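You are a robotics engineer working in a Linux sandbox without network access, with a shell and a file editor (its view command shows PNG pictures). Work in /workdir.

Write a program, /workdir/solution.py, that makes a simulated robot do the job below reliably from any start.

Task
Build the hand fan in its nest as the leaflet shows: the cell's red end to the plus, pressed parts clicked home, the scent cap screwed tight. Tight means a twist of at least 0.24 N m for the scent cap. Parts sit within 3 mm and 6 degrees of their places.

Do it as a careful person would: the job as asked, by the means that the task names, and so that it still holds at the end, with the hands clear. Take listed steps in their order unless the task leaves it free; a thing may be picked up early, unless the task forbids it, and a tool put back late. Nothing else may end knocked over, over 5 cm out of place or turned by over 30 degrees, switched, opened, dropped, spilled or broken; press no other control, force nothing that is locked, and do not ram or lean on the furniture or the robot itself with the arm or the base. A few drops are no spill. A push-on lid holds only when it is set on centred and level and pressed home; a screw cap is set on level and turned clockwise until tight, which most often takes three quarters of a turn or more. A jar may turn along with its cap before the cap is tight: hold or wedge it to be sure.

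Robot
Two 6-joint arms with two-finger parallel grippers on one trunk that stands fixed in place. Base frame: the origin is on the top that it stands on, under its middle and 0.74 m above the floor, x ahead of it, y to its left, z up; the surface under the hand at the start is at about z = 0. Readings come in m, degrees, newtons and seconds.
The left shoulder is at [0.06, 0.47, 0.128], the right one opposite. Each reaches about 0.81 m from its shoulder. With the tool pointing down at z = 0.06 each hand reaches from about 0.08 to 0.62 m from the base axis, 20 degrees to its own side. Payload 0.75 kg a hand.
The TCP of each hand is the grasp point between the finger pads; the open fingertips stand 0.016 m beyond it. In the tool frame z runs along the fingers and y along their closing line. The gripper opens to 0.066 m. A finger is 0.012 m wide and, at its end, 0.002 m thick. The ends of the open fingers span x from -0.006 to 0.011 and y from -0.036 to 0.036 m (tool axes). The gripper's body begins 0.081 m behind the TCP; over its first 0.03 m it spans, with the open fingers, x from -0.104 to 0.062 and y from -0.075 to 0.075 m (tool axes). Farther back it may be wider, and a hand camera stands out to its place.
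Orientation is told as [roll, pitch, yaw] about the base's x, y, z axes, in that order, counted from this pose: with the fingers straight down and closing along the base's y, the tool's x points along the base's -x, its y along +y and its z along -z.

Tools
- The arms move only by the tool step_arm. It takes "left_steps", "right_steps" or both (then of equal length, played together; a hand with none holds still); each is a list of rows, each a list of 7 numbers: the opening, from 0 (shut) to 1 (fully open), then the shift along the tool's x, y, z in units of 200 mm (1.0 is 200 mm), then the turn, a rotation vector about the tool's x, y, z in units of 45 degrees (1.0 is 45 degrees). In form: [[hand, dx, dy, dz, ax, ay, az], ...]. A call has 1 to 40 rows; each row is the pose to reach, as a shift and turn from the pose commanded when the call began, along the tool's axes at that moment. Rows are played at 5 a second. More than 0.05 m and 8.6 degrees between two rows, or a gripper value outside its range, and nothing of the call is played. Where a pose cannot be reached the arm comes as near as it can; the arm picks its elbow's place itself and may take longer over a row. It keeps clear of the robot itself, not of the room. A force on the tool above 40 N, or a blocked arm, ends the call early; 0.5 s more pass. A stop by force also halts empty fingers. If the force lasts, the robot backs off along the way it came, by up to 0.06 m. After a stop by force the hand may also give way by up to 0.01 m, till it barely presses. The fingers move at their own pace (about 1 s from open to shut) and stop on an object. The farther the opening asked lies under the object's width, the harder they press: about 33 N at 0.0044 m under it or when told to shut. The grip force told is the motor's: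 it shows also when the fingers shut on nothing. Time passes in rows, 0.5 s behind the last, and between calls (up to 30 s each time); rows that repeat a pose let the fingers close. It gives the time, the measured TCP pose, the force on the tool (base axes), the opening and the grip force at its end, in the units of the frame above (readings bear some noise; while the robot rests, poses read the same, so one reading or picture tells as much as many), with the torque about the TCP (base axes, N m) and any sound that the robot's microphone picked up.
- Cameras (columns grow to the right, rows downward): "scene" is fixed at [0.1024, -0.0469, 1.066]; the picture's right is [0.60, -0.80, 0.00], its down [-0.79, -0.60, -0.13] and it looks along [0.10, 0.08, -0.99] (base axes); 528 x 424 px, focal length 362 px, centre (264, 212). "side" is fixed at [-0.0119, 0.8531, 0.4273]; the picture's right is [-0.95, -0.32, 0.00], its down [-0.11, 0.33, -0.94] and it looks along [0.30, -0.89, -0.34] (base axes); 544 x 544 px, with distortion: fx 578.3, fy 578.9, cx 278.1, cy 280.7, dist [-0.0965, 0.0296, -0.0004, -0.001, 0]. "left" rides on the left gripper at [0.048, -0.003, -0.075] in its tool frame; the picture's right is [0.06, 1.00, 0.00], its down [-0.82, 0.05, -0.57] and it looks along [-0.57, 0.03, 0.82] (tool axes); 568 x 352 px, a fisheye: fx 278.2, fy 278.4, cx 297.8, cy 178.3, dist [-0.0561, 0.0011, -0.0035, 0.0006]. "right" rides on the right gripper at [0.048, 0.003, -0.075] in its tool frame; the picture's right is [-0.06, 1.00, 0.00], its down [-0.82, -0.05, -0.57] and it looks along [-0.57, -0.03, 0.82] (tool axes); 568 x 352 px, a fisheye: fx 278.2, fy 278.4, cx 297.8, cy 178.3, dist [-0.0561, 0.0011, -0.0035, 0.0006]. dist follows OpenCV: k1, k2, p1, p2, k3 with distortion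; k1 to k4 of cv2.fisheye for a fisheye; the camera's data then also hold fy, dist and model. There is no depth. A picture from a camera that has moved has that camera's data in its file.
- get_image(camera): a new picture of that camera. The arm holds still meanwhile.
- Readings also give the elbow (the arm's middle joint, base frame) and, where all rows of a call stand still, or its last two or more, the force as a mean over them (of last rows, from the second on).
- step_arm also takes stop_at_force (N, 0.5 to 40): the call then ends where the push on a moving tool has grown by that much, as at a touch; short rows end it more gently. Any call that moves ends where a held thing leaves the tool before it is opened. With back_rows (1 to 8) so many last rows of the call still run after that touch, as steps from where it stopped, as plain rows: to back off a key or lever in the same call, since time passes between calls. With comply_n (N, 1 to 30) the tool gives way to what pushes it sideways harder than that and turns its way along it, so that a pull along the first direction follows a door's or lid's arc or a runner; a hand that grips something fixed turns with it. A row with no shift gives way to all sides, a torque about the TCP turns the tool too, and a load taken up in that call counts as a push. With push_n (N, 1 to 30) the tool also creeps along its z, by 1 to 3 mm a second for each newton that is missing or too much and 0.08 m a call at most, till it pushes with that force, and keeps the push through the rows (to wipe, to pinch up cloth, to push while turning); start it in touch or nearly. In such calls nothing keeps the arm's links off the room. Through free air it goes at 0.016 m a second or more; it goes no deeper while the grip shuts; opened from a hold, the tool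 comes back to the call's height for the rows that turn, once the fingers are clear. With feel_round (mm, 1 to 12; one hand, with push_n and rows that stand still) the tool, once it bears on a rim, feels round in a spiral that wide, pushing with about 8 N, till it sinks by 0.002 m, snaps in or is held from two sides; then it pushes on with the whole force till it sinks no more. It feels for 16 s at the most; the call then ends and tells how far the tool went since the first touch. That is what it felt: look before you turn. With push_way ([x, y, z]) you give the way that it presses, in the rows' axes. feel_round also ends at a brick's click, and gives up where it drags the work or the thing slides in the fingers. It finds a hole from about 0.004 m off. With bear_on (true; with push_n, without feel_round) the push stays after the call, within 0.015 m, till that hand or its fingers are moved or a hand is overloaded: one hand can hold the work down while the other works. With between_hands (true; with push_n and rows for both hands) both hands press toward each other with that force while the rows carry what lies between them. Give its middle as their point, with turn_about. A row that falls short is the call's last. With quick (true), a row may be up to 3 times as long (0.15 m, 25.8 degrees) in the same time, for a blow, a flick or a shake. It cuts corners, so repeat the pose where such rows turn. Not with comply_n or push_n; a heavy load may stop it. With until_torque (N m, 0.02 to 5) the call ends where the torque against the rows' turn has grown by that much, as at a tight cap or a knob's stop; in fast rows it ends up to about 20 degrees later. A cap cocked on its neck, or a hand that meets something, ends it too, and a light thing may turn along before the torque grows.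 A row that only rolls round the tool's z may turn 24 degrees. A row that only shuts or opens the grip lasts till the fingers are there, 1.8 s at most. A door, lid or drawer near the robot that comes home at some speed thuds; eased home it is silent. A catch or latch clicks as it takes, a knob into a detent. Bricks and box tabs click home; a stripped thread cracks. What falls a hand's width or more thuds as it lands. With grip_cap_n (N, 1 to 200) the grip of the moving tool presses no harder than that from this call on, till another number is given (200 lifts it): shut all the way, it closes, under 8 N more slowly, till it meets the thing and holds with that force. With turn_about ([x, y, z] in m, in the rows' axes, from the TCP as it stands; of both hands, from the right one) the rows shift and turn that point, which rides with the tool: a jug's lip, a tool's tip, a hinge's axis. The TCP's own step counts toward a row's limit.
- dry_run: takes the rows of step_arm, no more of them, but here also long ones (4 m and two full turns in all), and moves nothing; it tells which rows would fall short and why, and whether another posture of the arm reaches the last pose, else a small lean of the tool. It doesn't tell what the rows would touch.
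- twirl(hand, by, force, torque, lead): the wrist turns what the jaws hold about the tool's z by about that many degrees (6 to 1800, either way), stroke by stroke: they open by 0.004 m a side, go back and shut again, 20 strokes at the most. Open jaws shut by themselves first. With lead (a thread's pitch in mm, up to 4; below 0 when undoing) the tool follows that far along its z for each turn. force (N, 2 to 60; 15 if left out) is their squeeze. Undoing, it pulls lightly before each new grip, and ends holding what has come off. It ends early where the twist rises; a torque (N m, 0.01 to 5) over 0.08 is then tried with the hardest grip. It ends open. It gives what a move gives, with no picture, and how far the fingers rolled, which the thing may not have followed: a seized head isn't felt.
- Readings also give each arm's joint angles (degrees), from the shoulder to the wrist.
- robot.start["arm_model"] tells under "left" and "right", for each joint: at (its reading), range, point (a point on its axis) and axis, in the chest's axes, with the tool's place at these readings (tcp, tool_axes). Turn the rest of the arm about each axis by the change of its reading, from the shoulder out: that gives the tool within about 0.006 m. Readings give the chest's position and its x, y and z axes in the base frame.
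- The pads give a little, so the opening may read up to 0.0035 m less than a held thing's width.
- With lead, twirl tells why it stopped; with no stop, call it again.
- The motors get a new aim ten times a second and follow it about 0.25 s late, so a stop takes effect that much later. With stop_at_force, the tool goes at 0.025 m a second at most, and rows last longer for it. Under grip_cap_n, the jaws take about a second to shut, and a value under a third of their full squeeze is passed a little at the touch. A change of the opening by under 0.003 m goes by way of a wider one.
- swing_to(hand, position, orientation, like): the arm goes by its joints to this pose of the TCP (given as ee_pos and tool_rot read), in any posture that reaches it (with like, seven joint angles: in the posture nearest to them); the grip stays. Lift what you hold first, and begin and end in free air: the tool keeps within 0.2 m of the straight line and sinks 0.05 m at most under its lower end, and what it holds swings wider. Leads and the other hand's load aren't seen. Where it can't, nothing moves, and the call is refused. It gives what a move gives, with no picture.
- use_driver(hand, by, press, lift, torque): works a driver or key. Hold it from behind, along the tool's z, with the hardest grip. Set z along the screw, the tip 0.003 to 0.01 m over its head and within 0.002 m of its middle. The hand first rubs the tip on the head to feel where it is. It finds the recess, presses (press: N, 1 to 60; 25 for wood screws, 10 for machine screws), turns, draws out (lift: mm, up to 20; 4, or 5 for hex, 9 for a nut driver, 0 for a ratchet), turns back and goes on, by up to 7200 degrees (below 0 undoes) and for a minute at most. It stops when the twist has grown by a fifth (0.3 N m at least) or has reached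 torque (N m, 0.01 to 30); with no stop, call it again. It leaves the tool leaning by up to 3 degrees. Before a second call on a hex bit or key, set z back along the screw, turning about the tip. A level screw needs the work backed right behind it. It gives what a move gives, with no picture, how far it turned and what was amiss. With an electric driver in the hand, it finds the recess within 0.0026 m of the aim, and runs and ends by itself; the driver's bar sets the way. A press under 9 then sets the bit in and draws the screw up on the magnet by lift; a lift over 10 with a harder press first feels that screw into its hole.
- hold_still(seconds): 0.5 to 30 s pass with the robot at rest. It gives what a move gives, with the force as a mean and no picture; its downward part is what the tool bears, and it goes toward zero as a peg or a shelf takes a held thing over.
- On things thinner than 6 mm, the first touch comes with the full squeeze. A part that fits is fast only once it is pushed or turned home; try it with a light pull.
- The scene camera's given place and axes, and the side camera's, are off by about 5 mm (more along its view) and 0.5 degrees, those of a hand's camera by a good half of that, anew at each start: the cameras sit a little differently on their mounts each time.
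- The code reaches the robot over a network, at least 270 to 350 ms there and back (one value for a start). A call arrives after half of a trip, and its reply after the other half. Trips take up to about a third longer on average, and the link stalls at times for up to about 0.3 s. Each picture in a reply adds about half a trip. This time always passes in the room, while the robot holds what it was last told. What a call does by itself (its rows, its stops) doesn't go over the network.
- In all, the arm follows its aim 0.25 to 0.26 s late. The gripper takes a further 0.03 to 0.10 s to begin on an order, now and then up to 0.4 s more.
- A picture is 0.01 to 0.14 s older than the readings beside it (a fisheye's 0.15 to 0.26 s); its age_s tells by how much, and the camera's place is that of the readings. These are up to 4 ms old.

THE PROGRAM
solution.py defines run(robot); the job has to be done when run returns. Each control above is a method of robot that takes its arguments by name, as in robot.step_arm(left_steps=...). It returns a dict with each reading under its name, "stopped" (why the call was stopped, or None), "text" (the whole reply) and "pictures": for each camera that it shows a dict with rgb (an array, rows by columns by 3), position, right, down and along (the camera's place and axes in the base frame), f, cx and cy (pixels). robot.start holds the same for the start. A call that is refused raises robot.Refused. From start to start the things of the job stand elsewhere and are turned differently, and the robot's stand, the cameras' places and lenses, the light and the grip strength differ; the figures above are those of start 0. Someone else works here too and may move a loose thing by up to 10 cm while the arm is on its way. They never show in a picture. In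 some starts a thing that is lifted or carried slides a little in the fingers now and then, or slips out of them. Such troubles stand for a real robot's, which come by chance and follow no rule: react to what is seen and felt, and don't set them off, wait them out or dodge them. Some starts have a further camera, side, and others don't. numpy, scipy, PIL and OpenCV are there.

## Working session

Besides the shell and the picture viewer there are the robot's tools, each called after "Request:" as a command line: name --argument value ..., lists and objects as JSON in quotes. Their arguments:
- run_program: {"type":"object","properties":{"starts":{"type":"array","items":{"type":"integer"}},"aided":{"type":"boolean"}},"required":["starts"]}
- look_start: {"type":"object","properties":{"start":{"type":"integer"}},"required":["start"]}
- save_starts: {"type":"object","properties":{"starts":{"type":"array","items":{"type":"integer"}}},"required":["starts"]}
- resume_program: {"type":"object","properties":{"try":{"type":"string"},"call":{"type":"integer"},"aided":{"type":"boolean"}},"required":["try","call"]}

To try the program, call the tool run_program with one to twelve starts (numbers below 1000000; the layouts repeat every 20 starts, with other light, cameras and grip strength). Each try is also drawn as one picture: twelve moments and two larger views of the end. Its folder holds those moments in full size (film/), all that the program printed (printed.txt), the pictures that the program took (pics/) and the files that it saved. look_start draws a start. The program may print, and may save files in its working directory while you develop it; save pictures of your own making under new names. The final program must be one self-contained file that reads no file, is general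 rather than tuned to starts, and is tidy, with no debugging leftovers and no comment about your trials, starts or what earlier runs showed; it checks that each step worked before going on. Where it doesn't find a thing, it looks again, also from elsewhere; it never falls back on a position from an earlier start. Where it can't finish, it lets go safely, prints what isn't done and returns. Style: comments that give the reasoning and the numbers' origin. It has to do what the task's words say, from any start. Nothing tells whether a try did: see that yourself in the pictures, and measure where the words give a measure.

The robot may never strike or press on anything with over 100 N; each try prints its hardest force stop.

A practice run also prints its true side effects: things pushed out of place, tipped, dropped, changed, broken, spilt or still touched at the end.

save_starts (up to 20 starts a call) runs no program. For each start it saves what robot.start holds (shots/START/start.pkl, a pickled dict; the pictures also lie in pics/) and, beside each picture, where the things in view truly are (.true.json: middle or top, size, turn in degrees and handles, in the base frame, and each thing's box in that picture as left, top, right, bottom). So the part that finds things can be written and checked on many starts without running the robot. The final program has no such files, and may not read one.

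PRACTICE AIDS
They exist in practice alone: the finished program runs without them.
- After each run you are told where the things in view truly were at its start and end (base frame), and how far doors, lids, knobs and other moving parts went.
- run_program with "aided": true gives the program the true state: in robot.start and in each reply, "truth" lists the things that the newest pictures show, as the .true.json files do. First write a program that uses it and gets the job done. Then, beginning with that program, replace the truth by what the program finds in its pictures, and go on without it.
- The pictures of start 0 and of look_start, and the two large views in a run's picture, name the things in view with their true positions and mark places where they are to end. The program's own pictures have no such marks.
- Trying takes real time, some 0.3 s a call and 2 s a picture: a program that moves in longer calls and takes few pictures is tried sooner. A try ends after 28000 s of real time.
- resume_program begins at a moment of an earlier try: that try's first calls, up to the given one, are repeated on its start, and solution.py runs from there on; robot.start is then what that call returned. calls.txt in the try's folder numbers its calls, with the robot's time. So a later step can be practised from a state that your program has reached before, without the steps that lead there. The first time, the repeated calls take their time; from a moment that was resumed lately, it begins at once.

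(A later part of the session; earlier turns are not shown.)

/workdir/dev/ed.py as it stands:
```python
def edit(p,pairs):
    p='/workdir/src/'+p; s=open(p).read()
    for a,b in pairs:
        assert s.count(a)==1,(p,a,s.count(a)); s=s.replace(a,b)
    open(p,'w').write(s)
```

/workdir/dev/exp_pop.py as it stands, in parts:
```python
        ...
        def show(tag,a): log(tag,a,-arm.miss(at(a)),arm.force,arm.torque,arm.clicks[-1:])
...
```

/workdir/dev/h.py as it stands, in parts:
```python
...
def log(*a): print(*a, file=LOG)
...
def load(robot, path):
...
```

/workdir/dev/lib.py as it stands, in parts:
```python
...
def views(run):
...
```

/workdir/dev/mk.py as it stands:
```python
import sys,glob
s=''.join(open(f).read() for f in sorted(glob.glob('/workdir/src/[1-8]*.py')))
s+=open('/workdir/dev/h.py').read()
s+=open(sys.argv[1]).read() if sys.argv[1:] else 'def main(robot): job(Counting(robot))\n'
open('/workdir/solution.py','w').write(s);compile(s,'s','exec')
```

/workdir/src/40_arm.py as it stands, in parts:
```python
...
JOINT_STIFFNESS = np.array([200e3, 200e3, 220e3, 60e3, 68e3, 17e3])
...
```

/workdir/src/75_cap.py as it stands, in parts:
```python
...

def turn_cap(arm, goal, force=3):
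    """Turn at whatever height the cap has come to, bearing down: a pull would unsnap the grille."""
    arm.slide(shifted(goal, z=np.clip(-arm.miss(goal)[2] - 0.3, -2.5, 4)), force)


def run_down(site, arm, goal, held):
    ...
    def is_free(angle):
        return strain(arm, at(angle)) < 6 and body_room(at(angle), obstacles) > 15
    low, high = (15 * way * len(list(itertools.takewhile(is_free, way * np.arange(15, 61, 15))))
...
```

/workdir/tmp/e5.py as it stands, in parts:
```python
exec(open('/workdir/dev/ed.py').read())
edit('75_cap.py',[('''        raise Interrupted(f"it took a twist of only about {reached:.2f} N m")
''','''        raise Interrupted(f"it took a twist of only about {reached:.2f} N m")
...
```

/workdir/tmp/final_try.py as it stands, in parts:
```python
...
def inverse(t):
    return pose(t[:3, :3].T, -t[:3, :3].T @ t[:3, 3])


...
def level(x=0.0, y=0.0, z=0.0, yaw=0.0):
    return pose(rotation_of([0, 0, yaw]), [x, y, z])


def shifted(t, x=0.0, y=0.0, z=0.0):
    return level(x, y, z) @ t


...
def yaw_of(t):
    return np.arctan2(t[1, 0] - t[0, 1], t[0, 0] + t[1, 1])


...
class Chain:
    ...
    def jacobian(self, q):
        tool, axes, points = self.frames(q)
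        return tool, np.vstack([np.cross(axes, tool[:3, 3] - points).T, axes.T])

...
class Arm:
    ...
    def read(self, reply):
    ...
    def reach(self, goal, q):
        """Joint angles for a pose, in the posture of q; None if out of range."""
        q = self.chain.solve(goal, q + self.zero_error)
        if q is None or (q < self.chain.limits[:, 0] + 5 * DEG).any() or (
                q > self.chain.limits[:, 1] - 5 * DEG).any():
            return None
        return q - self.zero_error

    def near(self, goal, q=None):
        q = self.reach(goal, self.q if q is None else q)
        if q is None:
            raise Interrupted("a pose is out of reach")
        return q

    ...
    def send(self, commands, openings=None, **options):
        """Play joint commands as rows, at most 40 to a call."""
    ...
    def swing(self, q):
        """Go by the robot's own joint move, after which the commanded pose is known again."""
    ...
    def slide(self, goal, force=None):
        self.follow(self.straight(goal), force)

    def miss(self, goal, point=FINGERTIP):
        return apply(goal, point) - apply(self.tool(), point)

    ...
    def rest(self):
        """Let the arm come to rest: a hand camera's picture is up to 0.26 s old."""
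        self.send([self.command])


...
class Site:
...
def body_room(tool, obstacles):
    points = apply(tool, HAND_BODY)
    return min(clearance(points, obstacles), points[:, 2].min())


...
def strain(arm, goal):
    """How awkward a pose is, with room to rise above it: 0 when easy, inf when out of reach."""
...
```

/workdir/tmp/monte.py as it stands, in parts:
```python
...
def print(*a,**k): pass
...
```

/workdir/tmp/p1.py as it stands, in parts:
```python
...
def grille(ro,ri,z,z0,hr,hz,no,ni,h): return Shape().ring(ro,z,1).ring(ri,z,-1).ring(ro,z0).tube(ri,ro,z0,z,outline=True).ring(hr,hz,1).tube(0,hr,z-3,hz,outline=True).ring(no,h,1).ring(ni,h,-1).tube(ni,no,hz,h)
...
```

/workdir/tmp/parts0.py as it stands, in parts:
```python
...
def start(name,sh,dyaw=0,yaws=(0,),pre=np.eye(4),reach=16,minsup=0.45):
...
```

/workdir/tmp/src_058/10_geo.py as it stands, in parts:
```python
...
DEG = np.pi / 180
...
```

```bash
cd /workdir; sed -n '922,944p' runs/070_start173/calls.txt | tr '\n' ';'; echo; grep -n -A22 "^def strain" src/*.py | cut -d- -f3- | cut -c1-120; grep -n -A8 "^def body_room" src/*.py | cut -d- -f3-; cat dev/lib.py | head -40
```

```text
922 1218.7 s step_arm;923 1220.1 s step_arm;924 1221.6 s step_arm;925 1223.2 s step_arm;926 1224.7 s step_arm;927 1226.5 s step_arm;928 1231.2 s step_arm;929 1232.2 s step_arm;930 1233.2 s step_arm;931 1234.3 s step_arm;932 1235.4 s step_arm;933 1236.4 s step_arm;934 1237.5 s step_arm;935 1238.6 s step_arm;936 1239.7 s step_arm;937 1240.7 s step_arm;938 1241.8 s step_arm;939 1242.8 s step_arm;940 1243.9 s step_arm;941 1244.9 s step_arm;942 1246.1 s step_arm;943 1247.3 s step_arm;944 1248.3 s step_arm;
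src/60_site.py:190:def strain(arm, goal):
    """How awkward a pose is, with room to rise above it: 0 when easy, inf when out of reach."""
    q = arm.posture(shifted(goal, z=70))
    if q is None or arm.posture(goal) is None:
        return np.inf
    bend, roll = q[2] / DEG, abs(q[5]) / DEG
    # A stretched arm moves in jerks; a folded one brings the wrist close to its own base.
    if not 25 < bend < 150:
        return np.inf
    return max(0, (55 - bend) / 15) ** 2 + max(0, (bend - 130) / 15) ** 2 + (roll / 150) ** 4


def travel(site, arm, goal):
    arm.follow(route(arm, goal, site.obstacles()))


def parking_place(arm):
    return pose(pointing(0, 0), (250, 440 * arm.sign, 200))


def park(site, arm):
    if np.linalg.norm(arm.miss(parking_place(arm))) > 30:
        travel(site, arm, parking_place(arm))
src/60_site.py:82:def body_room(tool, obstacles):
    points = apply(tool, HAND_BODY)
    return min(clearance(points, obstacles), points[:, 2].min())


def find(view, shape, expected, covariance, reach=0.0, yaws=(0.0,), heights=(0.0,), screens=(),
         toll=0.0):
    """The best fit of a shape near its expected pose in the base frame.

import os;os.environ["OMP_NUM_THREADS"]=os.environ["OPENBLAS_NUM_THREADS"]="1"
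import sys,pickle,json,glob,os,time
sys.path.insert(0,'/workdir/dev')
import edge as old, geo as oldgeo
for f in sorted(glob.glob('/workdir/src/[1-3]*.py')): exec(compile(open(f).read(),f,'exec'))
np.set_printoptions(suppress=True,linewidth=170,precision=2)
def mm(T): T=T.copy();T[:3,3]*=1000;return T
def overlay(v,items,box=None,s=3,gam=0.75):
    pts=[]
    for (sh,pl,*scr),col in zip(items,[(0,0,255),(0,255,255),(255,255,0),(255,0,255)]*3):
        e=v.visible_edges(sh,pl,*scr);pts.append((v.trace(e,pl)[0],col))
    if box is None:
        u=pts[0][0] if len(pts[0][0]) else np.array([[284,176.]]);c=(u.max(0)+u.min(0))/2;h=int((u.max(0)-u.min(0)).max()/2+12)
    else: c,h=box
    s=s/(2*h);M=np.array([[s,0,-s*(c[0]-h)],[0,s,-s*(c[1]-h)]]);n=int(round(2*h*s))
    o=cv2.warpAffine((255*(v.rgb[...,::-1]/255.)**gam).astype(np.uint8),M,(n,n),flags=cv2.INTER_CUBIC)
    for uv,col in pts:
        for p in uv@M[:,:2].T+M[:,2]: cv2.circle(o,tuple(np.round(p*8).astype(int).tolist()),9,col,-1,cv2.LINE_AA,3)
    return o
def sheet(ims,C,out='/workdir/tmp/a.png'):
    h=max(i.shape[0] for i in ims);w=max(i.shape[1] for i in ims)
    ims=[cv2.copyMakeBorder(i,0,h-i.shape[0],0,w-i.shape[1],0) for i in ims]
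    while len(ims)%C: ims.append(ims[0]*0)
    cv2.imwrite(out,np.vstack([np.hstack(ims[i:i+C]) for i in range(0,len(ims),C)]))
def ba(build,params,obs,sig=1.0,reaches=(4,3,3,2,2,2),fixed=()):
    """obs: list of dict(view,place,prior,cov[,screens]); fits params and places"""
    names=[n for n in params if n not in fixed];p=dict(params);p0=dict(params)
    for reach in reaches:
        sh=build(**p);var=[build(**{**p,n:p[n]+1e-3}) for n in names]
        H=np.eye(len(names))/sig**2;g=-np.array([p[n]-p0[n] for n in names])/sig**2;errs=[]
        for o in obs:
            v=o['view'];f=v.refine(sh,o['place'],o['prior'],o['cov'],o.get('screens',()),(reach,reach));o['place']=pl=f.place;o['fit']=f
            eye=inverse(pl)[:3,3];E=sh.edges_from(eye);vis=v.visible_edges(sh,pl,o.get('screens',()))
            if len(vis)<8: continue
            keys={r.tobytes() for r in vis};ok=np.array([r.tobytes() in keys for r in E]);E=E[ok]
            px,n=v.trace(E,pl);off,h=v.steps(px,n,E[:,6],reach);P=apply(pl,E[:,:3])
            sl=np.stack([((v.lens.project(P+.01*a)-px)*n).sum(1)/.01 for a in pl[:3,:3].T],1);J=np.c_[sl,np.cross(E[:,:3],sl)]
            K=[]
            for s2 in var:
                E2=s2.edges_from(eye)
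```

```bash
cd /workdir; tail -32 dev/lib.py | cut -c1-220; cat > tmp/e6.py <<'E'
exec(open('/workdir/dev/lib.py').read())
for run in ('070_start173','070_start193','064_start153','066_start160','066_start166'):
    V=pickle.load(open(f'/workdir/runs/{run}/views.pkl','rb')); st=pickle.load(open(f'/workdir/runs/{run}/state_done9.pkl','rb'))
    v=[v for v in V if v['load'] and v['load'][0]=='scent cap' and v['name']=='work'][-1]
    import types; site=Site(types.SimpleNamespace(start=st['start']))
    for a,d in zip(site.arms,st['arms']): a.__dict__.update(d)
    arm=site.arms[v['side']=='right']; held=v['load'][1]; cap=site.parts[-1]
    target=v['camera']@v['place']@cap.seat; target=target@level(yaw=yaw_of(inverse(target)@v['tool']@held))
    fx=[]
    for kind,d,p in st['fixtures']:
        s=object.__new__(globals()[kind]); s.__dict__.update(d); fx.append((s,p))
    print(run,np.degrees(arm.zero_error),np.degrees(arm.learnt.T))
    for a in (-60,-30,0,30,45,60,65):
        T=shifted(target,z=1.5)@level(yaw=a*DEG)@inverse(held); q=arm.reach(T,v['q'])
        print(a,'%.1f'%strain(arm,T),np.degrees(q),'room %.0f'%body_room(T,fx))
E
python3 tmp/e6.py
```

```text
    class R: pass
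    r=R(); r.start=st['start']; site=Site(r)
    for a,d in zip(site.arms,st['arms']): a.__dict__.update(d)
    site.nest=st['nest']; V=[v for v in views(run) if v.name=='survey']; T={}
    for v in V:
        v.arm=site.arms[v.side=='right']; v.raw=v.camera; v.camera=v.arm.tool(v.q)@v.arm.mount
        for t in v.truth: T[t['name']]=t
    return site,V,T
def true_place(t):
    p=level(t['centre'][0]*1000,t['centre'][1]*1000,0,(t['yaw']+(0 if 'impeller' in t['name'] else 90))*DEG)
    return p@level(52.5) if t['name']=='front shell' else p
def state(run, tag):
    st=pickle.load(open(glob.glob(f'/workdir/runs/{run}*/state_{tag}.pkl')[0],'rb'))
    class R: pass
    r=R(); r.start=st['start']; site=Site(r)
    for a,d in zip(site.arms,st['arms']): a.__dict__.update(d)
    for p,(place,fitted,seat) in zip(site.parts,st['parts']): p.place,p.fitted=place,fitted
    site.nest,site.fixtures=st['nest'],[]
    for kind,d,p in st['fixtures']:
        s=object.__new__(globals()[kind]); s.__dict__.update(d); site.fixtures.append((s,p))
    return site
def surveys_of(run):
    """all surveys of a run: (site, views, truth)"""
    site=state(run,'done-1' if glob.glob(f'/workdir/runs/{run}*/state_done-1.pkl') else 'sighted'); V=[v for v in views(run) if v.name=='survey']; out=[]
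    for k in range(0,len(V)-15,16):
        T={}
        for v in V[k:k+16]:
            v.arm=site.arms[v.side=='right']; v.camera=v.arm.tool(v.q)@v.arm.mount
            for t in v.truth: T[t['name']]=t
        out.append((site,V[k:k+16],T))
    return out
Arm.force=Arm.squeeze=0; View.owner=None
070_start173 [ 0.26 -0.12 -0.27 -0.22 -0.5  -1.08] [[ 0.13  0.45 -0.57  0.01  0.38 -0.1 ]
 [-0.07  0.09  0.07 -0.09 -0.02 -0.18]]
-60 0.8 [ 41.63  41.89  55.28  17.74  73.66 -61.  ] room 40
-30 0.0 [ 44.45  36.08  65.69   9.98  61.4  -27.93] room 40
0 0.0 [48.33 34.87 67.8  -2.78 58.54 10.54] room 40
30 0.1 [ 51.85  38.27  61.76 -13.7   66.27  47.05] room 40
45 0.7 [ 53.08  41.7   55.55 -16.85  73.3   62.78] room 40
60 3.2 [ 53.84  46.44  46.81 -18.54  81.99  76.83] room 40
65 inf [ 53.98  48.4   43.13 -18.85  85.28  81.16] room 40
070_start193 [ 0.23 -0.04 -0.41 -0.17 -0.41 -1.11] [[ 0.24  0.01  0.06  0.12 -0.11  0.12]
 [-0.01  0.18  0.07 -0.2  -0.01 -0.22]]
-60 0.8 [ 41.62  42.02  55.25  17.34  74.06 -61.  ] room 40
-30 0.0 [ 44.44  36.05  65.97   9.87  61.73 -28.05] room 40
0 0.0 [48.36 34.73 68.29 -2.58 58.66 10.32] room 40
30 0.1 [ 51.95  38.06  62.39 -13.39  66.11  46.92] room 40
45 0.6 [ 53.21  41.46  56.24 -16.54  72.99  62.76] room 40
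60 2.8 [ 54.    46.18  47.55 -18.26  81.55  76.91] room 40
65 inf [ 54.16  48.13  43.91 -18.57  84.8   81.28] room 40
064_start153 [ 0.22 -0.19 -0.17 -0.21 -0.58 -1.06] [[ 0.09  0.35 -0.49 -0.12  0.09  0.2 ]
 [-0.    0.02  0.22 -0.19 -0.03 -0.23]]
-60 0.7 [ 41.76  41.35  56.1   17.19  72.98 -60.77] room 40
-30 0.0 [ 44.67  35.88  65.89   9.11  61.36 -27.29] room 40
0 0.0 [48.54 34.97 67.46 -3.57 59.22 11.16] room 40
30 0.2 [ 51.98  38.64  60.93 -14.    67.46  47.2 ] room 40
45 0.9 [ 53.14  42.2   54.48 -16.93  74.63  62.72] room 40
60 inf [ 53.84  47.1   45.42 -18.46  83.44  76.6 ] room 40
65 inf [ 53.96  49.14  41.6  -18.73  86.8   80.88] room 40
066_start160 [-0.5   0.12 -0.74  0.74  2.    0.77] [[ 0.   -0.07 -0.1   0.09 -0.06  0.  ]
 [-0.11  0.08  0.11 -0.18 -0.   -0.31]]
-60 inf [ 56.72  55.25  30.09 -19.71  88.14  74.37] room 40
-30 1.3 [ 54.93  43.41  52.48 -15.12  68.84  46.54] room 40
0 0.2 [51.59 39.02 60.47 -5.   59.79 11.47] room 40
30 0.3 [ 47.79  39.91  58.84   7.41  61.76 -26.17] room 40
45 0.9 [ 46.16  42.36  54.4   12.26  66.8  -43.48] room 40
60 3.1 [ 44.9   46.29  47.12  15.62  74.18 -59.03] room 40
65 inf [ 44.58  48.02  43.88  16.42  77.16 -63.8 ] room 40
066_start166 [ 0.04 -0.21  0.1  -2.16  2.26 -0.32] [[-0.04 -0.13  0.1  -0.02 -0.05  0.07]
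 [-0.05  0.11  0.3  -0.22  0.03 -0.06]]
-60 0.0 [ 44.6   27.91  78.16  11.16  66.03 -56.96] room 40
-30 0.0 [ 46.18  25.73  81.77   6.94  60.96 -24.24] room 40
0 0.0 [48.29 25.22 82.61  0.89 59.75 10.18] room 40
30 0.0 [50.24 26.5  80.48 -4.57 62.86 44.06] room 40
45 0.0 [50.96 27.74 78.42 -6.41 65.72 60.19] room 40
60 0.1 [51.43 29.27 75.85 -7.52 69.16 75.67] room 40
65 0.1 [51.54 29.83 74.9  -7.72 70.39 80.7 ] room 40
```

```bash
cd /workdir; cat > dev/exp_173.py <<'E'
def main(robot):
    site,_=load(robot,'/workdir/runs/070_start173/state_done9.pkl'); SITE[:]=[site]
    V=pickle.load(open('/workdir/runs/070_start173/views.pkl','rb'))
    v=[v for v in V if v['load'] and v['load'][0]=='scent cap' and v['name']=='work'][-1]
    arm=site.arms[0]; held=v['load'][1]; cap=site.parts[-1]
    target=v['camera']@v['place']@cap.seat; target=target@level(yaw=yaw_of(inverse(target)@v['tool']@held))
    def at(a): return shifted(target,z=1.5)@level(yaw=a*DEG)@inverse(held)
    arm.read(robot.start); log(robot.start['text']); arm.opening=41
    log('miss',-arm.miss(at(60)),np.degrees(arm.near(at(60))-arm.q))
    J=arm.chain.jacobian(arm.q)[1]
    arm.command=arm.q-J.T@np.r_[arm.force,1000*arm.torque]/JOINT_STIFFNESS; log('lead',np.degrees(arm.command-arm.q))
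    for dz in (-0.03,-0.1,-0.3): log(robot.dry_run(left_steps=[[0.62,0,0,dz,0,0,0]])['text'])
    for k in range(14):
        try: arm.slide(shifted(at(60),z=6*(k in (4,9))))
        except Interrupted as e: log(e)
        log(k,-arm.miss(at(60)),np.degrees(arm.near(at(60))-arm.q),np.degrees(arm.command-arm.q),arm.force,np.degrees(arm.learnt[:3]).ravel())
E
python3 dev/mk.py dev/exp_173.py
```

```text
(no output)
```

Request:
resume_program --try "070_start173" --call 931

```text
start 173: the program ran to its end; ended at 1254 s after 17 calls; force stops 0; side effects: none; picture: runs/071_start173/film.png
truly, at the start (base frame, m): front shell middle [0.34, 0.445, 0.017], turned -99.0 degrees; power key middle [0.433, -0.028, 0.006], turned -40.0 degrees; speed board middle [0.344, 0.295, 0.014], turned 111.0 degrees; scent pad middle [0.211, -0.083, 0.005], turned -122.0 degrees; motor middle [0.191, 0.221, 0.014], turned 98.0 degrees; five-blade impeller middle [0.421, 0.15, 0.008], turned 124.0 degrees; short cell middle [0.248, 0.016, 0.009], turned -131.0 degrees; handle cover middle [0.461, -0.115, 0.01], turned -111.0 degrees; speed wheel middle [0.272, -0.12, 0.006], turned -18.0 degrees; back grille middle [0.285, -0.311, 0.015], turned 42.0 degrees; scent cap middle [0.398, -0.266, 0.007], turned -73.0 degrees; short cell rest middle [0.37, -0.075, 0.004], turned 0.0 degrees; hand fan leaflet middle [0.639, 0.04, 0.133], turned -90.0 degrees; three-blade propeller middle [0.434, -0.369, 0.01], turned -70.0 degrees; speed knob middle [0.33, -0.4, 0.007], turned -90.0 degrees
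truly, at the end (base frame, m): front shell middle [0.397, 0.04, 0.027], turned -90.0 degrees; power key middle [0.394, 0.04, 0.028], turned -4.0 degrees; speed board middle [0.394, 0.04, 0.049], turned -90.0 degrees; scent pad middle [0.45, 0.041, 0.068], turned -80.0 degrees; motor middle [0.45, 0.04, 0.03], turned 157.0 degrees; five-blade impeller middle [0.45, 0.04, 0.042], turned 121.0 degrees; short cell middle [0.344, 0.04, 0.037], turned -90.0 degrees; handle cover middle [0.361, 0.04, 0.045], turned -90.0 degrees; speed wheel middle [0.394, 0.04, 0.061], turned -18.0 degrees; back grille middle [0.45, 0.04, 0.053], turned 103.0 degrees; scent cap middle [0.45, 0.04, 0.072], turned -92.0 degrees; short cell rest middle [0.37, -0.075, 0.004], turned 0.0 degrees; hand fan leaflet middle [0.639, 0.04, 0.133], turned -90.0 degrees; battery lid middle [0.325, -0.485, 0.009], turned -88.0 degrees; speed knob middle [0.33, -0.4, 0.007], turned -90.0 degrees; long cell middle [0.305, -0.595, 0.013], turned -90.0 degrees
```

```bash
cd /workdir; grep -v "^right\|^chest" runs/071*/notes.txt | cut -c1-220
```

```text
time: 1234.3
left_ee_pos: [0.4484, 0.044, 0.0819]
left_tool_rot: [0.3, -18.9, 21.4]
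left_force: [9.3, -13.3, 0.2]
left_mean force: [9.26, -13.43, 0.04]
left_torque: [0.08, 0.03, 0.1]
left_width: 0.0411
left_grasp_force: 0.1
left_joint angles: [53.9, 46.4, 0.0, 47.5, -18.4, 81.8, 77.2]
left_elbow: [0.2106, 0.2644, 0.2929]
left joints allow a turn about the tool's z of: [250.0, -90.0]
miss [-1.95  0.96 -3.88] [-0.06  0.01 -0.7  -0.11  0.18 -0.4 ]
lead [-0.34  0.2   0.87  0.01  2.65 -0.22]
every row is in reach
every row is in reach
every row is in reach
the arm did not get where it was sent
0 [ 5.45 -9.82  6.7 ] [-0.05  0.61 -0.13 -0.05  2.95 -0.39] [-0.08  0.8  -1.57 -0.15  3.42 -0.66] [ 2.9 -4.8 -2.2] [ 0.13 -0.07  0.45  0.09 -0.57  0.07]
the arm did not get where it was sent
1 [  6.8  -12.15  15.99] [-0.08  1.23  0.36 -0.05  3.05 -0.26] [-0.1   1.   -1.08 -0.15  3.51 -0.53] [-2.3  2.4 -3.2] [ 0.13 -0.07  0.45  0.09 -0.57  0.07]
the arm did not get where it was sent
2 [  7.04 -11.55  17.4 ] [-0.06  1.34  0.41  0.04  2.89 -0.28] [-0.08  1.1  -0.29 -0.05  3.35 -0.55] [ 0.8 -0.8 -1.2] [ 0.13 -0.07  0.45  0.09 -0.57  0.07]
3 [  6.92 -12.27  21.  ] [-0.08  1.37  1.04 -0.08  2.4  -0.17] [-0.1   1.13  0.35  0.03  2.87 -0.44] [-3.2  5.3 -1.4] [ 0.13 -0.07  0.45  0.09 -0.45  0.14]
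the arm did not get where it was sent
4 [  5.63 -10.72  20.76] [-0.08  1.35  1.11 -0.15  1.81  0.46] [-0.1   1.04 -0.41 -0.04  3.4  -0.21] [-2.2  2.7 -2.8] [ 0.13 -0.07  0.45  0.09 -0.45  0.14]
the arm did not get where it was sent
5 [  6.61 -12.37  20.19] [-0.09  1.4   0.84 -0.14  2.56 -0.  ] [-0.11  1.17  0.33 -0.24  3.13  0.05] [ 7.2 -9.2  2.4] [ 0.13 -0.07  0.45  0.09 -0.45  0.14]
the arm did not get where it was sent
6 [  7.68 -12.07  20.12] [-0.06  1.42  0.71  0.1   2.8  -0.07] [-0.08  1.19  0.2   0.    3.36 -0.01] [ 6.7 -9.8  1.7] [ 0.13 -0.07  0.45  0.09 -0.45  0.14]
7 [  6.48 -11.27  20.58] [-0.07  1.39  0.94 -0.06  2.21  0.01] [-0.09  1.16  0.43  0.03  2.78 -0.32] [-7.2  9.  -2.9] [ 0.13 -0.07  0.45  0.09 -0.36  0.19]
the arm did not get where it was sent
8 [  7.23 -12.8   19.02] [-0.06  1.39  0.61 -0.11  2.99  0.11] [-0.08  1.15  0.24 -0.22  3.65 -0.21] [ 5.5 -8.7  1.7] [ 0.13 -0.07  0.45  0.09 -0.36  0.19]
the arm did not get where it was sent
9 [  6.   -10.76  23.78] [-0.09  1.66  1.04 -0.04  1.89  0.3 ] [-0.11  1.35 -1.31 -0.09  3.57 -0.37] [-1.5  2.3 -4.6] [ 0.13 -0.07  0.45  0.09 -0.36  0.19]
the arm did not get where it was sent
10 [  6.88 -12.    23.23] [-0.1   1.83  0.55  0.03  2.73 -0.05] [-0.09  1.6   0.18 -0.02  3.39  0.01] [ 4.6 -5.8  1.3] [ 0.13 -0.07  0.45  0.09 -0.36  0.19]
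the arm did not get where it was sent
11 [  5.55 -10.2   24.41] [-0.06  2.46 -0.35 -0.07  2.92  0.13] [-0.05  2.23 -0.72 -0.12  3.58 -0.2 ] [-0.2  0.2  1. ] [ 0.13 -0.07  0.45  0.09 -0.36  0.19]
the arm did not get where it was sent
12 [  6.73 -12.36  30.78] [-0.07  2.48  0.75 -0.16  2.52 -0.07] [-0.09  2.25 -0.6  -0.24  3.18 -0.05] [-9.  12.7 -2. ] [ 0.13 -0.07  0.45  0.09 -0.36  0.19]
the arm did not get where it was sent
13 [  7.05 -11.89  28.77] [-0.08  2.33  0.62  0.03  2.6  -0.14] [-0.08  2.1   0.25 -0.07  3.26 -0.46] [-0.7  2.   2.8] [ 0.13 -0.07  0.45  0.09 -0.36  0.19]
cpu 0.19024671000000004
```

```bash
cd /workdir; python3 - <<'E'
s=open('dev/exp_173.py').read()
s=s[:s.index("    J=arm.chain")]+'''    def show(t): log(t,'q',np.degrees(arm.q-q0),'lead',np.degrees(arm.command-arm.q),arm.force)
    q0=arm.q.copy()
    arm.read(robot.step_arm(left_steps=[[0.62,0,0,-0.1,0,0,0],[0.62,0,0,-0.15,0,0,0]])); show('up')
    q0=arm.near(shifted(at(60),z=25))
    arm.swing(q0); show('swing'); c0=arm.command.copy()
    for k in range(3): arm.rest(); show('rest')
    for j,d in ((2,1.2),(1,1.2)):
        for k in range(4):
            for s in (-1,1):
                c=c0.copy(); c[j]+=s*d*DEG; arm.send([c]); show('j%d %+d'%(j,s))
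    arm.swing(q0); show('swing')
    for k in range(14):
        try: arm.slide(shifted(at(60),z=25+6*(k in (4,9))))
        except Interrupted as e: log(e)
        show(k)
'''
open('dev/exp_173.py','w').write(s)
E
python3 dev/mk.py dev/exp_173.py
```

```text
(no output)
```

Request:
resume_program --try "070_start173" --call 931

```text
start 173: the program ran to its end; ended at 1274 s after 36 calls; force stops 0; side effects: none; picture: runs/072_start173/film.png
truly, at the start (base frame, m): front shell middle [0.34, 0.445, 0.017], turned -99.0 degrees; power key middle [0.433, -0.028, 0.006], turned -40.0 degrees; speed board middle [0.344, 0.295, 0.014], turned 111.0 degrees; scent pad middle [0.211, -0.083, 0.005], turned -122.0 degrees; motor middle [0.191, 0.221, 0.014], turned 98.0 degrees; five-blade impeller middle [0.421, 0.15, 0.008], turned 124.0 degrees; short cell middle [0.248, 0.016, 0.009], turned -131.0 degrees; handle cover middle [0.461, -0.115, 0.01], turned -111.0 degrees; speed wheel middle [0.272, -0.12, 0.006], turned -18.0 degrees; back grille middle [0.285, -0.311, 0.015], turned 42.0 degrees; scent cap middle [0.398, -0.266, 0.007], turned -73.0 degrees; short cell rest middle [0.37, -0.075, 0.004], turned 0.0 degrees; hand fan leaflet middle [0.639, 0.04, 0.133], turned -90.0 degrees; three-blade propeller middle [0.434, -0.369, 0.01], turned -70.0 degrees; speed knob middle [0.33, -0.4, 0.007], turned -90.0 degrees
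truly, at the end (base frame, m): front shell middle [0.397, 0.041, 0.027], turned -90.0 degrees; motor middle [0.449, 0.041, 0.03], turned 157.0 degrees; five-blade impeller middle [0.45, 0.041, 0.042], turned 121.0 degrees; handle cover middle [0.36, 0.041, 0.045], turned -90.0 degrees; speed wheel middle [0.393, 0.041, 0.061], turned -17.0 degrees; back grille middle [0.449, 0.041, 0.053], turned 103.0 degrees; scent cap middle [0.449, 0.041, 0.072], turned -92.0 degrees; short cell rest middle [0.37, -0.075, 0.004], turned 0.0 degrees; hand fan leaflet middle [0.639, 0.04, 0.133], turned -90.0 degrees; battery lid middle [0.325, -0.485, 0.009], turned -88.0 degrees; speed knob middle [0.33, -0.4, 0.007], turned -90.0 degrees; long cell middle [0.305, -0.595, 0.013], turned -90.0 degrees; long cell middle [0.345, -0.595, 0.013], turned -90.0 degrees; long cell rest middle [0.325, -0.595, 0.004], turned -90.0 degrees; three-blade propeller middle [0.434, -0.369, 0.01], turned -70.0 degrees; back guard middle [0.465, -0.545, 0.022], turned -90.0 degrees
```

```bash
cd /workdir; grep -v "^right\|^chest\|^left" runs/072*/notes.txt | cut -c1-220
```

```text
time: 1234.3
miss [-1.95  0.96 -3.88] [-0.06  0.01 -0.7  -0.11  0.18 -0.4 ]
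up q [ 0.42 -1.24 -2.08  0.07  3.83 -0.24] lead [ -5.56 -13.3   17.43  15.5  -21.63 -65.81] [ 0.5 -0.5 -4. ]
swing q [ 0.32 -0.09  0.42  0.16 -0.07 -0.  ] lead [-0.34 -0.14 -1.86 -0.26  0.53 -0.27] [-10.1  12.6  -3.1]
rest q [ 0.28 -0.09  0.39  0.16 -0.07  0.02] lead [-0.3  -0.14 -1.83 -0.25  0.54 -0.29] [-9.53 12.25 -2.61]
rest q [ 0.27 -0.06  0.33  0.16 -0.05  0.02] lead [-0.29 -0.17 -1.77 -0.25  0.51 -0.28] [-9.39 11.63 -2.54]
rest q [ 0.24 -0.06  0.31  0.15 -0.06 -0.  ] lead [-0.26 -0.17 -1.75 -0.24  0.52 -0.26] [-8.51 10.98 -2.09]
j2 -1 q [ 0.25  0.23 -1.22  0.17  0.29 -0.2 ] lead [-0.27 -0.46 -1.42 -0.26  0.18 -0.07] [-10.   13.1  -3. ]
j2 +1 q [ 0.21  0.16  1.01  0.08 -0.07 -0.11] lead [-0.23 -0.39 -1.24 -0.18  0.54 -0.15] [ 3.9 -6.3  1.5]
j2 -1 q [ 0.22  0.27 -1.19  0.11  0.34 -0.2 ] lead [-0.24 -0.5  -1.45 -0.2   0.13 -0.07] [-9.  10.8 -2.9]
j2 +1 q [ 0.21  0.25  0.69  0.11 -0.07 -0.2 ] lead [-0.23 -0.49 -0.93 -0.21  0.54 -0.07] [ 2.2 -4.3  1.9]
j2 -1 q [ 0.2   0.27 -0.49  0.06  0.02 -0.19] lead [-0.22 -0.51 -2.15 -0.15  0.44 -0.08] [-6.   6.8 -1.8]
j2 +1 q [ 0.14  0.26  0.29  0.14  0.38 -0.25] lead [-0.16 -0.49 -0.53 -0.24  0.08 -0.02] [-0.4 -0.5  0.7]
j2 -1 q [ 0.13  0.33 -1.03  0.05  0.31 -0.35] lead [-0.15 -0.57 -1.61 -0.15  0.15  0.08] [-6.5  9.8 -2.3]
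j2 +1 q [ 0.12  0.25  1.76 -0.   -0.24 -0.21] lead [-0.14 -0.49 -2.   -0.09  0.71 -0.06] [  6.6 -10.7   1.6]
j1 -1 q [ 0.1   0.15 -0.    0.16  0.4  -0.23] lead [-0.12 -1.59 -1.44 -0.25  0.07 -0.03] [  7.2 -11.5  -0.3]
j1 +1 q [ 0.09  1.27 -0.27  0.09  0.44 -0.1 ] lead [-0.11 -0.3  -1.16 -0.19  0.02 -0.16] [-9.  12.8 -3.5]
j1 -1 q [ 0.11  0.84 -1.23  0.18  1.27 -0.41] lead [-0.13 -2.28 -0.21 -0.28 -0.8   0.14] [ 2.8 -4.5 -2.5]
j1 +1 q [ 0.1   1.22 -1.01  0.16  0.4  -0.41] lead [-0.12 -0.26 -0.43 -0.25  0.07  0.15] [-0.8 -0.3  2.6]
j1 -1 q [ 0.1   1.07 -1.09  0.14  0.64 -0.41] lead [-0.12 -2.51 -0.35 -0.24 -0.17  0.14] [ 1.6 -2.6 -2.5]
j1 +1 q [ 0.1   2.23 -1.7   0.15  0.83 -0.42] lead [-0.12 -1.26  0.26 -0.24 -0.37  0.15] [-9.8 13.  -2.2]
j1 -1 q [ 0.11  1.53 -1.89  0.19  1.12 -0.41] lead [-0.13 -2.96  0.46 -0.29 -0.65  0.14] [ 4.2 -6.1 -2.3]
j1 +1 q [ 0.07  1.46 -0.98  0.06  0.4  -0.14] lead [-0.09 -0.49 -0.46 -0.16  0.07 -0.12] [-0.8  1.7  1.4]
swing q [ 0.1   0.75 -0.78  0.11  0.56 -0.11] lead [-0.12 -2.45  0.08 -0.2  -0.26  0.18] [  7.5 -11.2  -0.3]
0 q [ 0.09  0.74 -0.81  0.15  0.62 -0.13] lead [-0.11 -2.44  0.11 -0.25 -0.32  0.2 ] [  7.08 -10.26  -0.65]
1 q [ 0.08  0.71 -0.8   0.15  0.64 -0.13] lead [-0.11 -2.4   0.11 -0.25 -0.34  0.2 ] [ 6.85 -9.79 -0.76]
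2 q [ 0.05  0.67 -0.77  0.16  0.61 -0.15] lead [-0.08 -2.36  0.07 -0.26 -0.31  0.22] [ 6.48 -9.57 -0.78]
3 q [ 0.04  0.65 -0.77  0.16  0.62 -0.16] lead [-0.06 -2.35  0.08 -0.25 -0.32  0.23] [ 6.19 -9.66 -0.53]
4 q [ 0.07  0.44 -1.46  0.07  1.53 -0.34] lead [-0.09 -2.03 -1.31 -0.14  0.1  -0.32] [ 1.5 -1.8 -4.1]
5 q [ 0.06 -0.14 -0.17 -0.01  0.25 -0.18] lead [-0.08 -1.67 -0.51 -0.09  0.01  0.25] [ 5.6 -7.7  0.2]
6 q [ 0.09 -0.11  0.38 -0.03  0.13  0.18] lead [-0.11 -0.15 -1.   -0.06  0.04 -0.07] [-1.5  2.5  1.3]
7 q [ 0.04  0.05  0.1   0.05 -0.06 -0.11] lead [-0.07 -0.31 -1.52 -0.15  0.2  -0.18] [-9.9 14.  -3.2]
8 q [ 0.05  0.09 -0.28  0.1   0.4  -0.11] lead [-0.07 -1.87 -1.17 -0.2  -0.04  0.2 ] [-1.9  1.8 -4.7]
9 q [ 0.06  0.07 -1.95  0.18  1.55 -0.48] lead [-0.09 -1.85 -0.76 -0.25 -0.11 -0.17] [-2.8  2.8 -3.7]
10 q [ 0.06 -0.34  1.13  0.21 -0.96  0.04] lead [-0.08 -1.44 -1.79 -0.3   1.03  0.05] [ 11.7 -15.7   0.4]
11 q [ 0.02 -0.18  0.73  0.09 -0.34  0.09] lead [-0.04 -0.05 -2.07 -0.19  0.6   0.  ] [-8.  12.8 -1.6]
12 q [0.03 0.18 0.01 0.08 0.15 0.08] lead [-0.05 -0.37 -1.46 -0.19  0.18 -0.32] [-10.2  13.1  -3.5]
13 q [ 0.06  0.29 -0.47 -0.03  0.14  0.09] lead [-0.08 -1.98 -0.97 -0.09  0.07 -0.33] [  8.4 -11.6  -1.2]
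cpu 0.15556946899999996
```

```bash
cd /workdir; cat > tmp/pp3.py <<'E'
import glob,re,numpy as np,collections
np.set_printoptions(precision=2,suppress=True)
D=collections.defaultdict(list)
for f in sorted(glob.glob('runs/070*/notes.txt')):
    cur=[]
    for l in open(f):
        if l.startswith('    t '): cur.append(np.concatenate([np.array(x.split(),float) for x in re.findall(r'\[([-\d .e]+)\]',l)[:3]]))
        elif l.startswith('STROKE'):
            c=np.array(cur); cur=[]; D[' '.join(l.split()[1:3])].append([c[0,2],c[-1,2]-c[0,2],c[:,2].min(),c[:,5].mean(),c[:,8].mean(),np.hypot(c[:,6],c[:,7]).max(),np.hypot(c[:,0],c[:,1]).max()])
for k,v in D.items(): v=np.array(v); print(k,len(v),'z0 dz zmin Fz twist M xy',v.mean(0),'min',v.min(0)[:3],'max',v.max(0)[4:])
E
python3 tmp/pp3.py
```

```text
first None 12 z0 dz zmin Fz twist M xy [ 1.59 -0.03  1.44  3.    0.11  0.14  0.78] min [ 0.78 -0.65  0.6 ] max [0.12 0.21 1.24]
A cw 77 z0 dz zmin Fz twist M xy [-0.15 -0.19 -0.53  2.83  0.11  0.19  1.3 ] min [-1.77 -0.93 -1.89] max [0.13 0.32 3.04]
A ccw 55 z0 dz zmin Fz twist M xy [ 0.05  0.07 -0.19  3.07 -0.11  0.18  1.38] min [-1.86 -0.84 -2.05] max [-0.09  0.33  2.46]
B ccw 55 z0 dz zmin Fz twist M xy [ 0.12 -0.18 -0.25  9.99 -0.12  0.17  1.47] min [-1.76 -1.29 -1.84] max [-0.1   0.32  2.8 ]
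B cw 55 z0 dz zmin Fz twist M xy [-0.26 -0.31 -0.7   9.97  0.1   0.18  1.23] min [-1.97 -1.28 -2.31] max [0.12 0.29 2.64]
C ccw 55 z0 dz zmin Fz twist M xy [ 0.01 -0.19 -0.34  2.77 -0.11  0.15  1.45] min [-1.68 -1.29 -2.82] max [-0.08  0.26  3.01]
C cw 55 z0 dz zmin Fz twist M xy [-0.08 -0.36 -0.58  2.72  0.1   0.17  1.51] min [-2.16 -1.79 -2.82] max [0.13 0.26 2.86]
```

```bash
cd /workdir; python3 - <<'E'
exec(open('/workdir/dev/ed.py').read())
edit('75_cap.py',[('''def turn_cap(arm, goal, force=3):
    """Turn at whatever height the cap has come to, bearing down: a pull would unsnap the grille."""
    arm.slide(shifted(goal, z=np.clip(-arm.miss(goal)[2] - 0.3, -2.5, 4)), force)''',
'''def turn_cap(arm, goal):
    """Turn at whatever height the cap has come to; bearing down keeps the grille snapped in."""
    arm.slide(shifted(goal, z=np.clip(-arm.miss(goal)[2] - 0.3, -2.5, 4)), 9)'''),
('''        return strain(arm, at(angle)) < 6 and body_room(at(angle), obstacles) > 15''',
'''        return (strain(arm, at(angle)) < strain(arm, at(0)) + 1.5
                and body_room(at(angle), obstacles) > 15)''')])
E
python3 dev/mk.py; cat src/60_site.py | sed -n 1,80p
```

```text
# --------------------------------------------------------------------------------------
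# The site: what stands where, and how the arms' readings err.
# --------------------------------------------------------------------------------------

PLATE_TOP = 10.0  # the shell's head lies on the nest's plate
STAND = Shape().tube(0, 52, 0, 40).tube(0, 25, 0, 900)  # the robot's own pole


class Site:
    def __init__(self, robot):
        self.clicks = []      # what has been heard since the work on the present part began
        self.in_work = None   # that part
        self.arms = [Arm(robot, side, self.clicks) for side in ("left", "right")]
        self.parts = parts_of_the_fan()
        self.nest = None
        self.fixtures = [(STAND, np.eye(4))]  # tall things
        self.clutter = []                     # what else is neither a part nor the nest
        self.sightings = []  # of the nest: (arm, joint angles, Fit in the camera's frame)
        self.surveys = 0
        self.faults = []       # what has gone wrong for good
        self.upset = False     # whether a step has broken off, and the hands are to recover
        self.in_doubt = False  # whether something may have moved since the last survey

    def other(self, arm):
        return self.arms[arm is self.arms[0]]

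    def is_fast(self, part):
        return part.clicks and "snap" in self.clicks

    def work(self):
        """The nest with the parts that are in it, in the shell's frame."""
        shape = Shape().add(nest_shape(), level(z=-9.0), edges=not self.parts[0].fitted)
        for part in self.parts:
            if part.fitted:
                shape.add(part.shape, part.seat, edges=part.looks <= 1)
        return shape

    def work_place(self):
        return self.nest @ level(z=PLATE_TOP)

    def obstacles(self, without=None):
        loose = [(part.shape, part.place) for part in self.parts
                 if part.place is not None and part is not without]
        work = [] if self.nest is None else [(self.work(), self.work_place())]
        return loose + work + self.fixtures + self.clutter

    def calibrate(self):
        """Find the joints' zero errors with which the nest stands still and lies level."""
        noise = spread(0.7, 0.7, 0.25, 0.25)  # what zero errors alone do not explain

        def errors(x):
            zeros = {"left": x[:6], "right": x[6:12]}
            rows = [x[:12] / (2.5 * DEG)]
            for arm, q, fit in self.sightings:
                seen = arm.chain.forward(q + zeros[arm.side]) @ arm.mount @ fit.place
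                error = to_twist(inverse(level(x[12], x[13], PLATE_TOP, x[14])) @ seen)
                rows.append(np.linalg.solve(np.linalg.cholesky(fit.covariance + noise), error))
            return np.concatenate(rows)

        start = np.r_[self.arms[0].zero_error, self.arms[1].zero_error,
                      self.nest[:2, 3], yaw_of(self.nest)]
        result = least_squares(errors, start, x_scale=[DEG] * 12 + [3, 3, DEG],
                               loss="soft_l1", f_scale=2, max_nfev=12)
        self.arms[0].zero_error, self.arms[1].zero_error = result.x[:6], result.x[6:12]
        self.nest = level(*result.x[12:14], 0, result.x[14])


def clearance(points, obstacles):
    """The least distance from the points to the obstacles, counted up to 40 mm."""
    least = 40.0
    for shape, place in obstacles:
        local = apply(inverse(place), points)
        low, high = shape.bounds()
        local = local[((local > low - least) & (local < high + least)).all(1)]
        if len(local):
            least = min(least, shape.distance(local).min())
    return least
```

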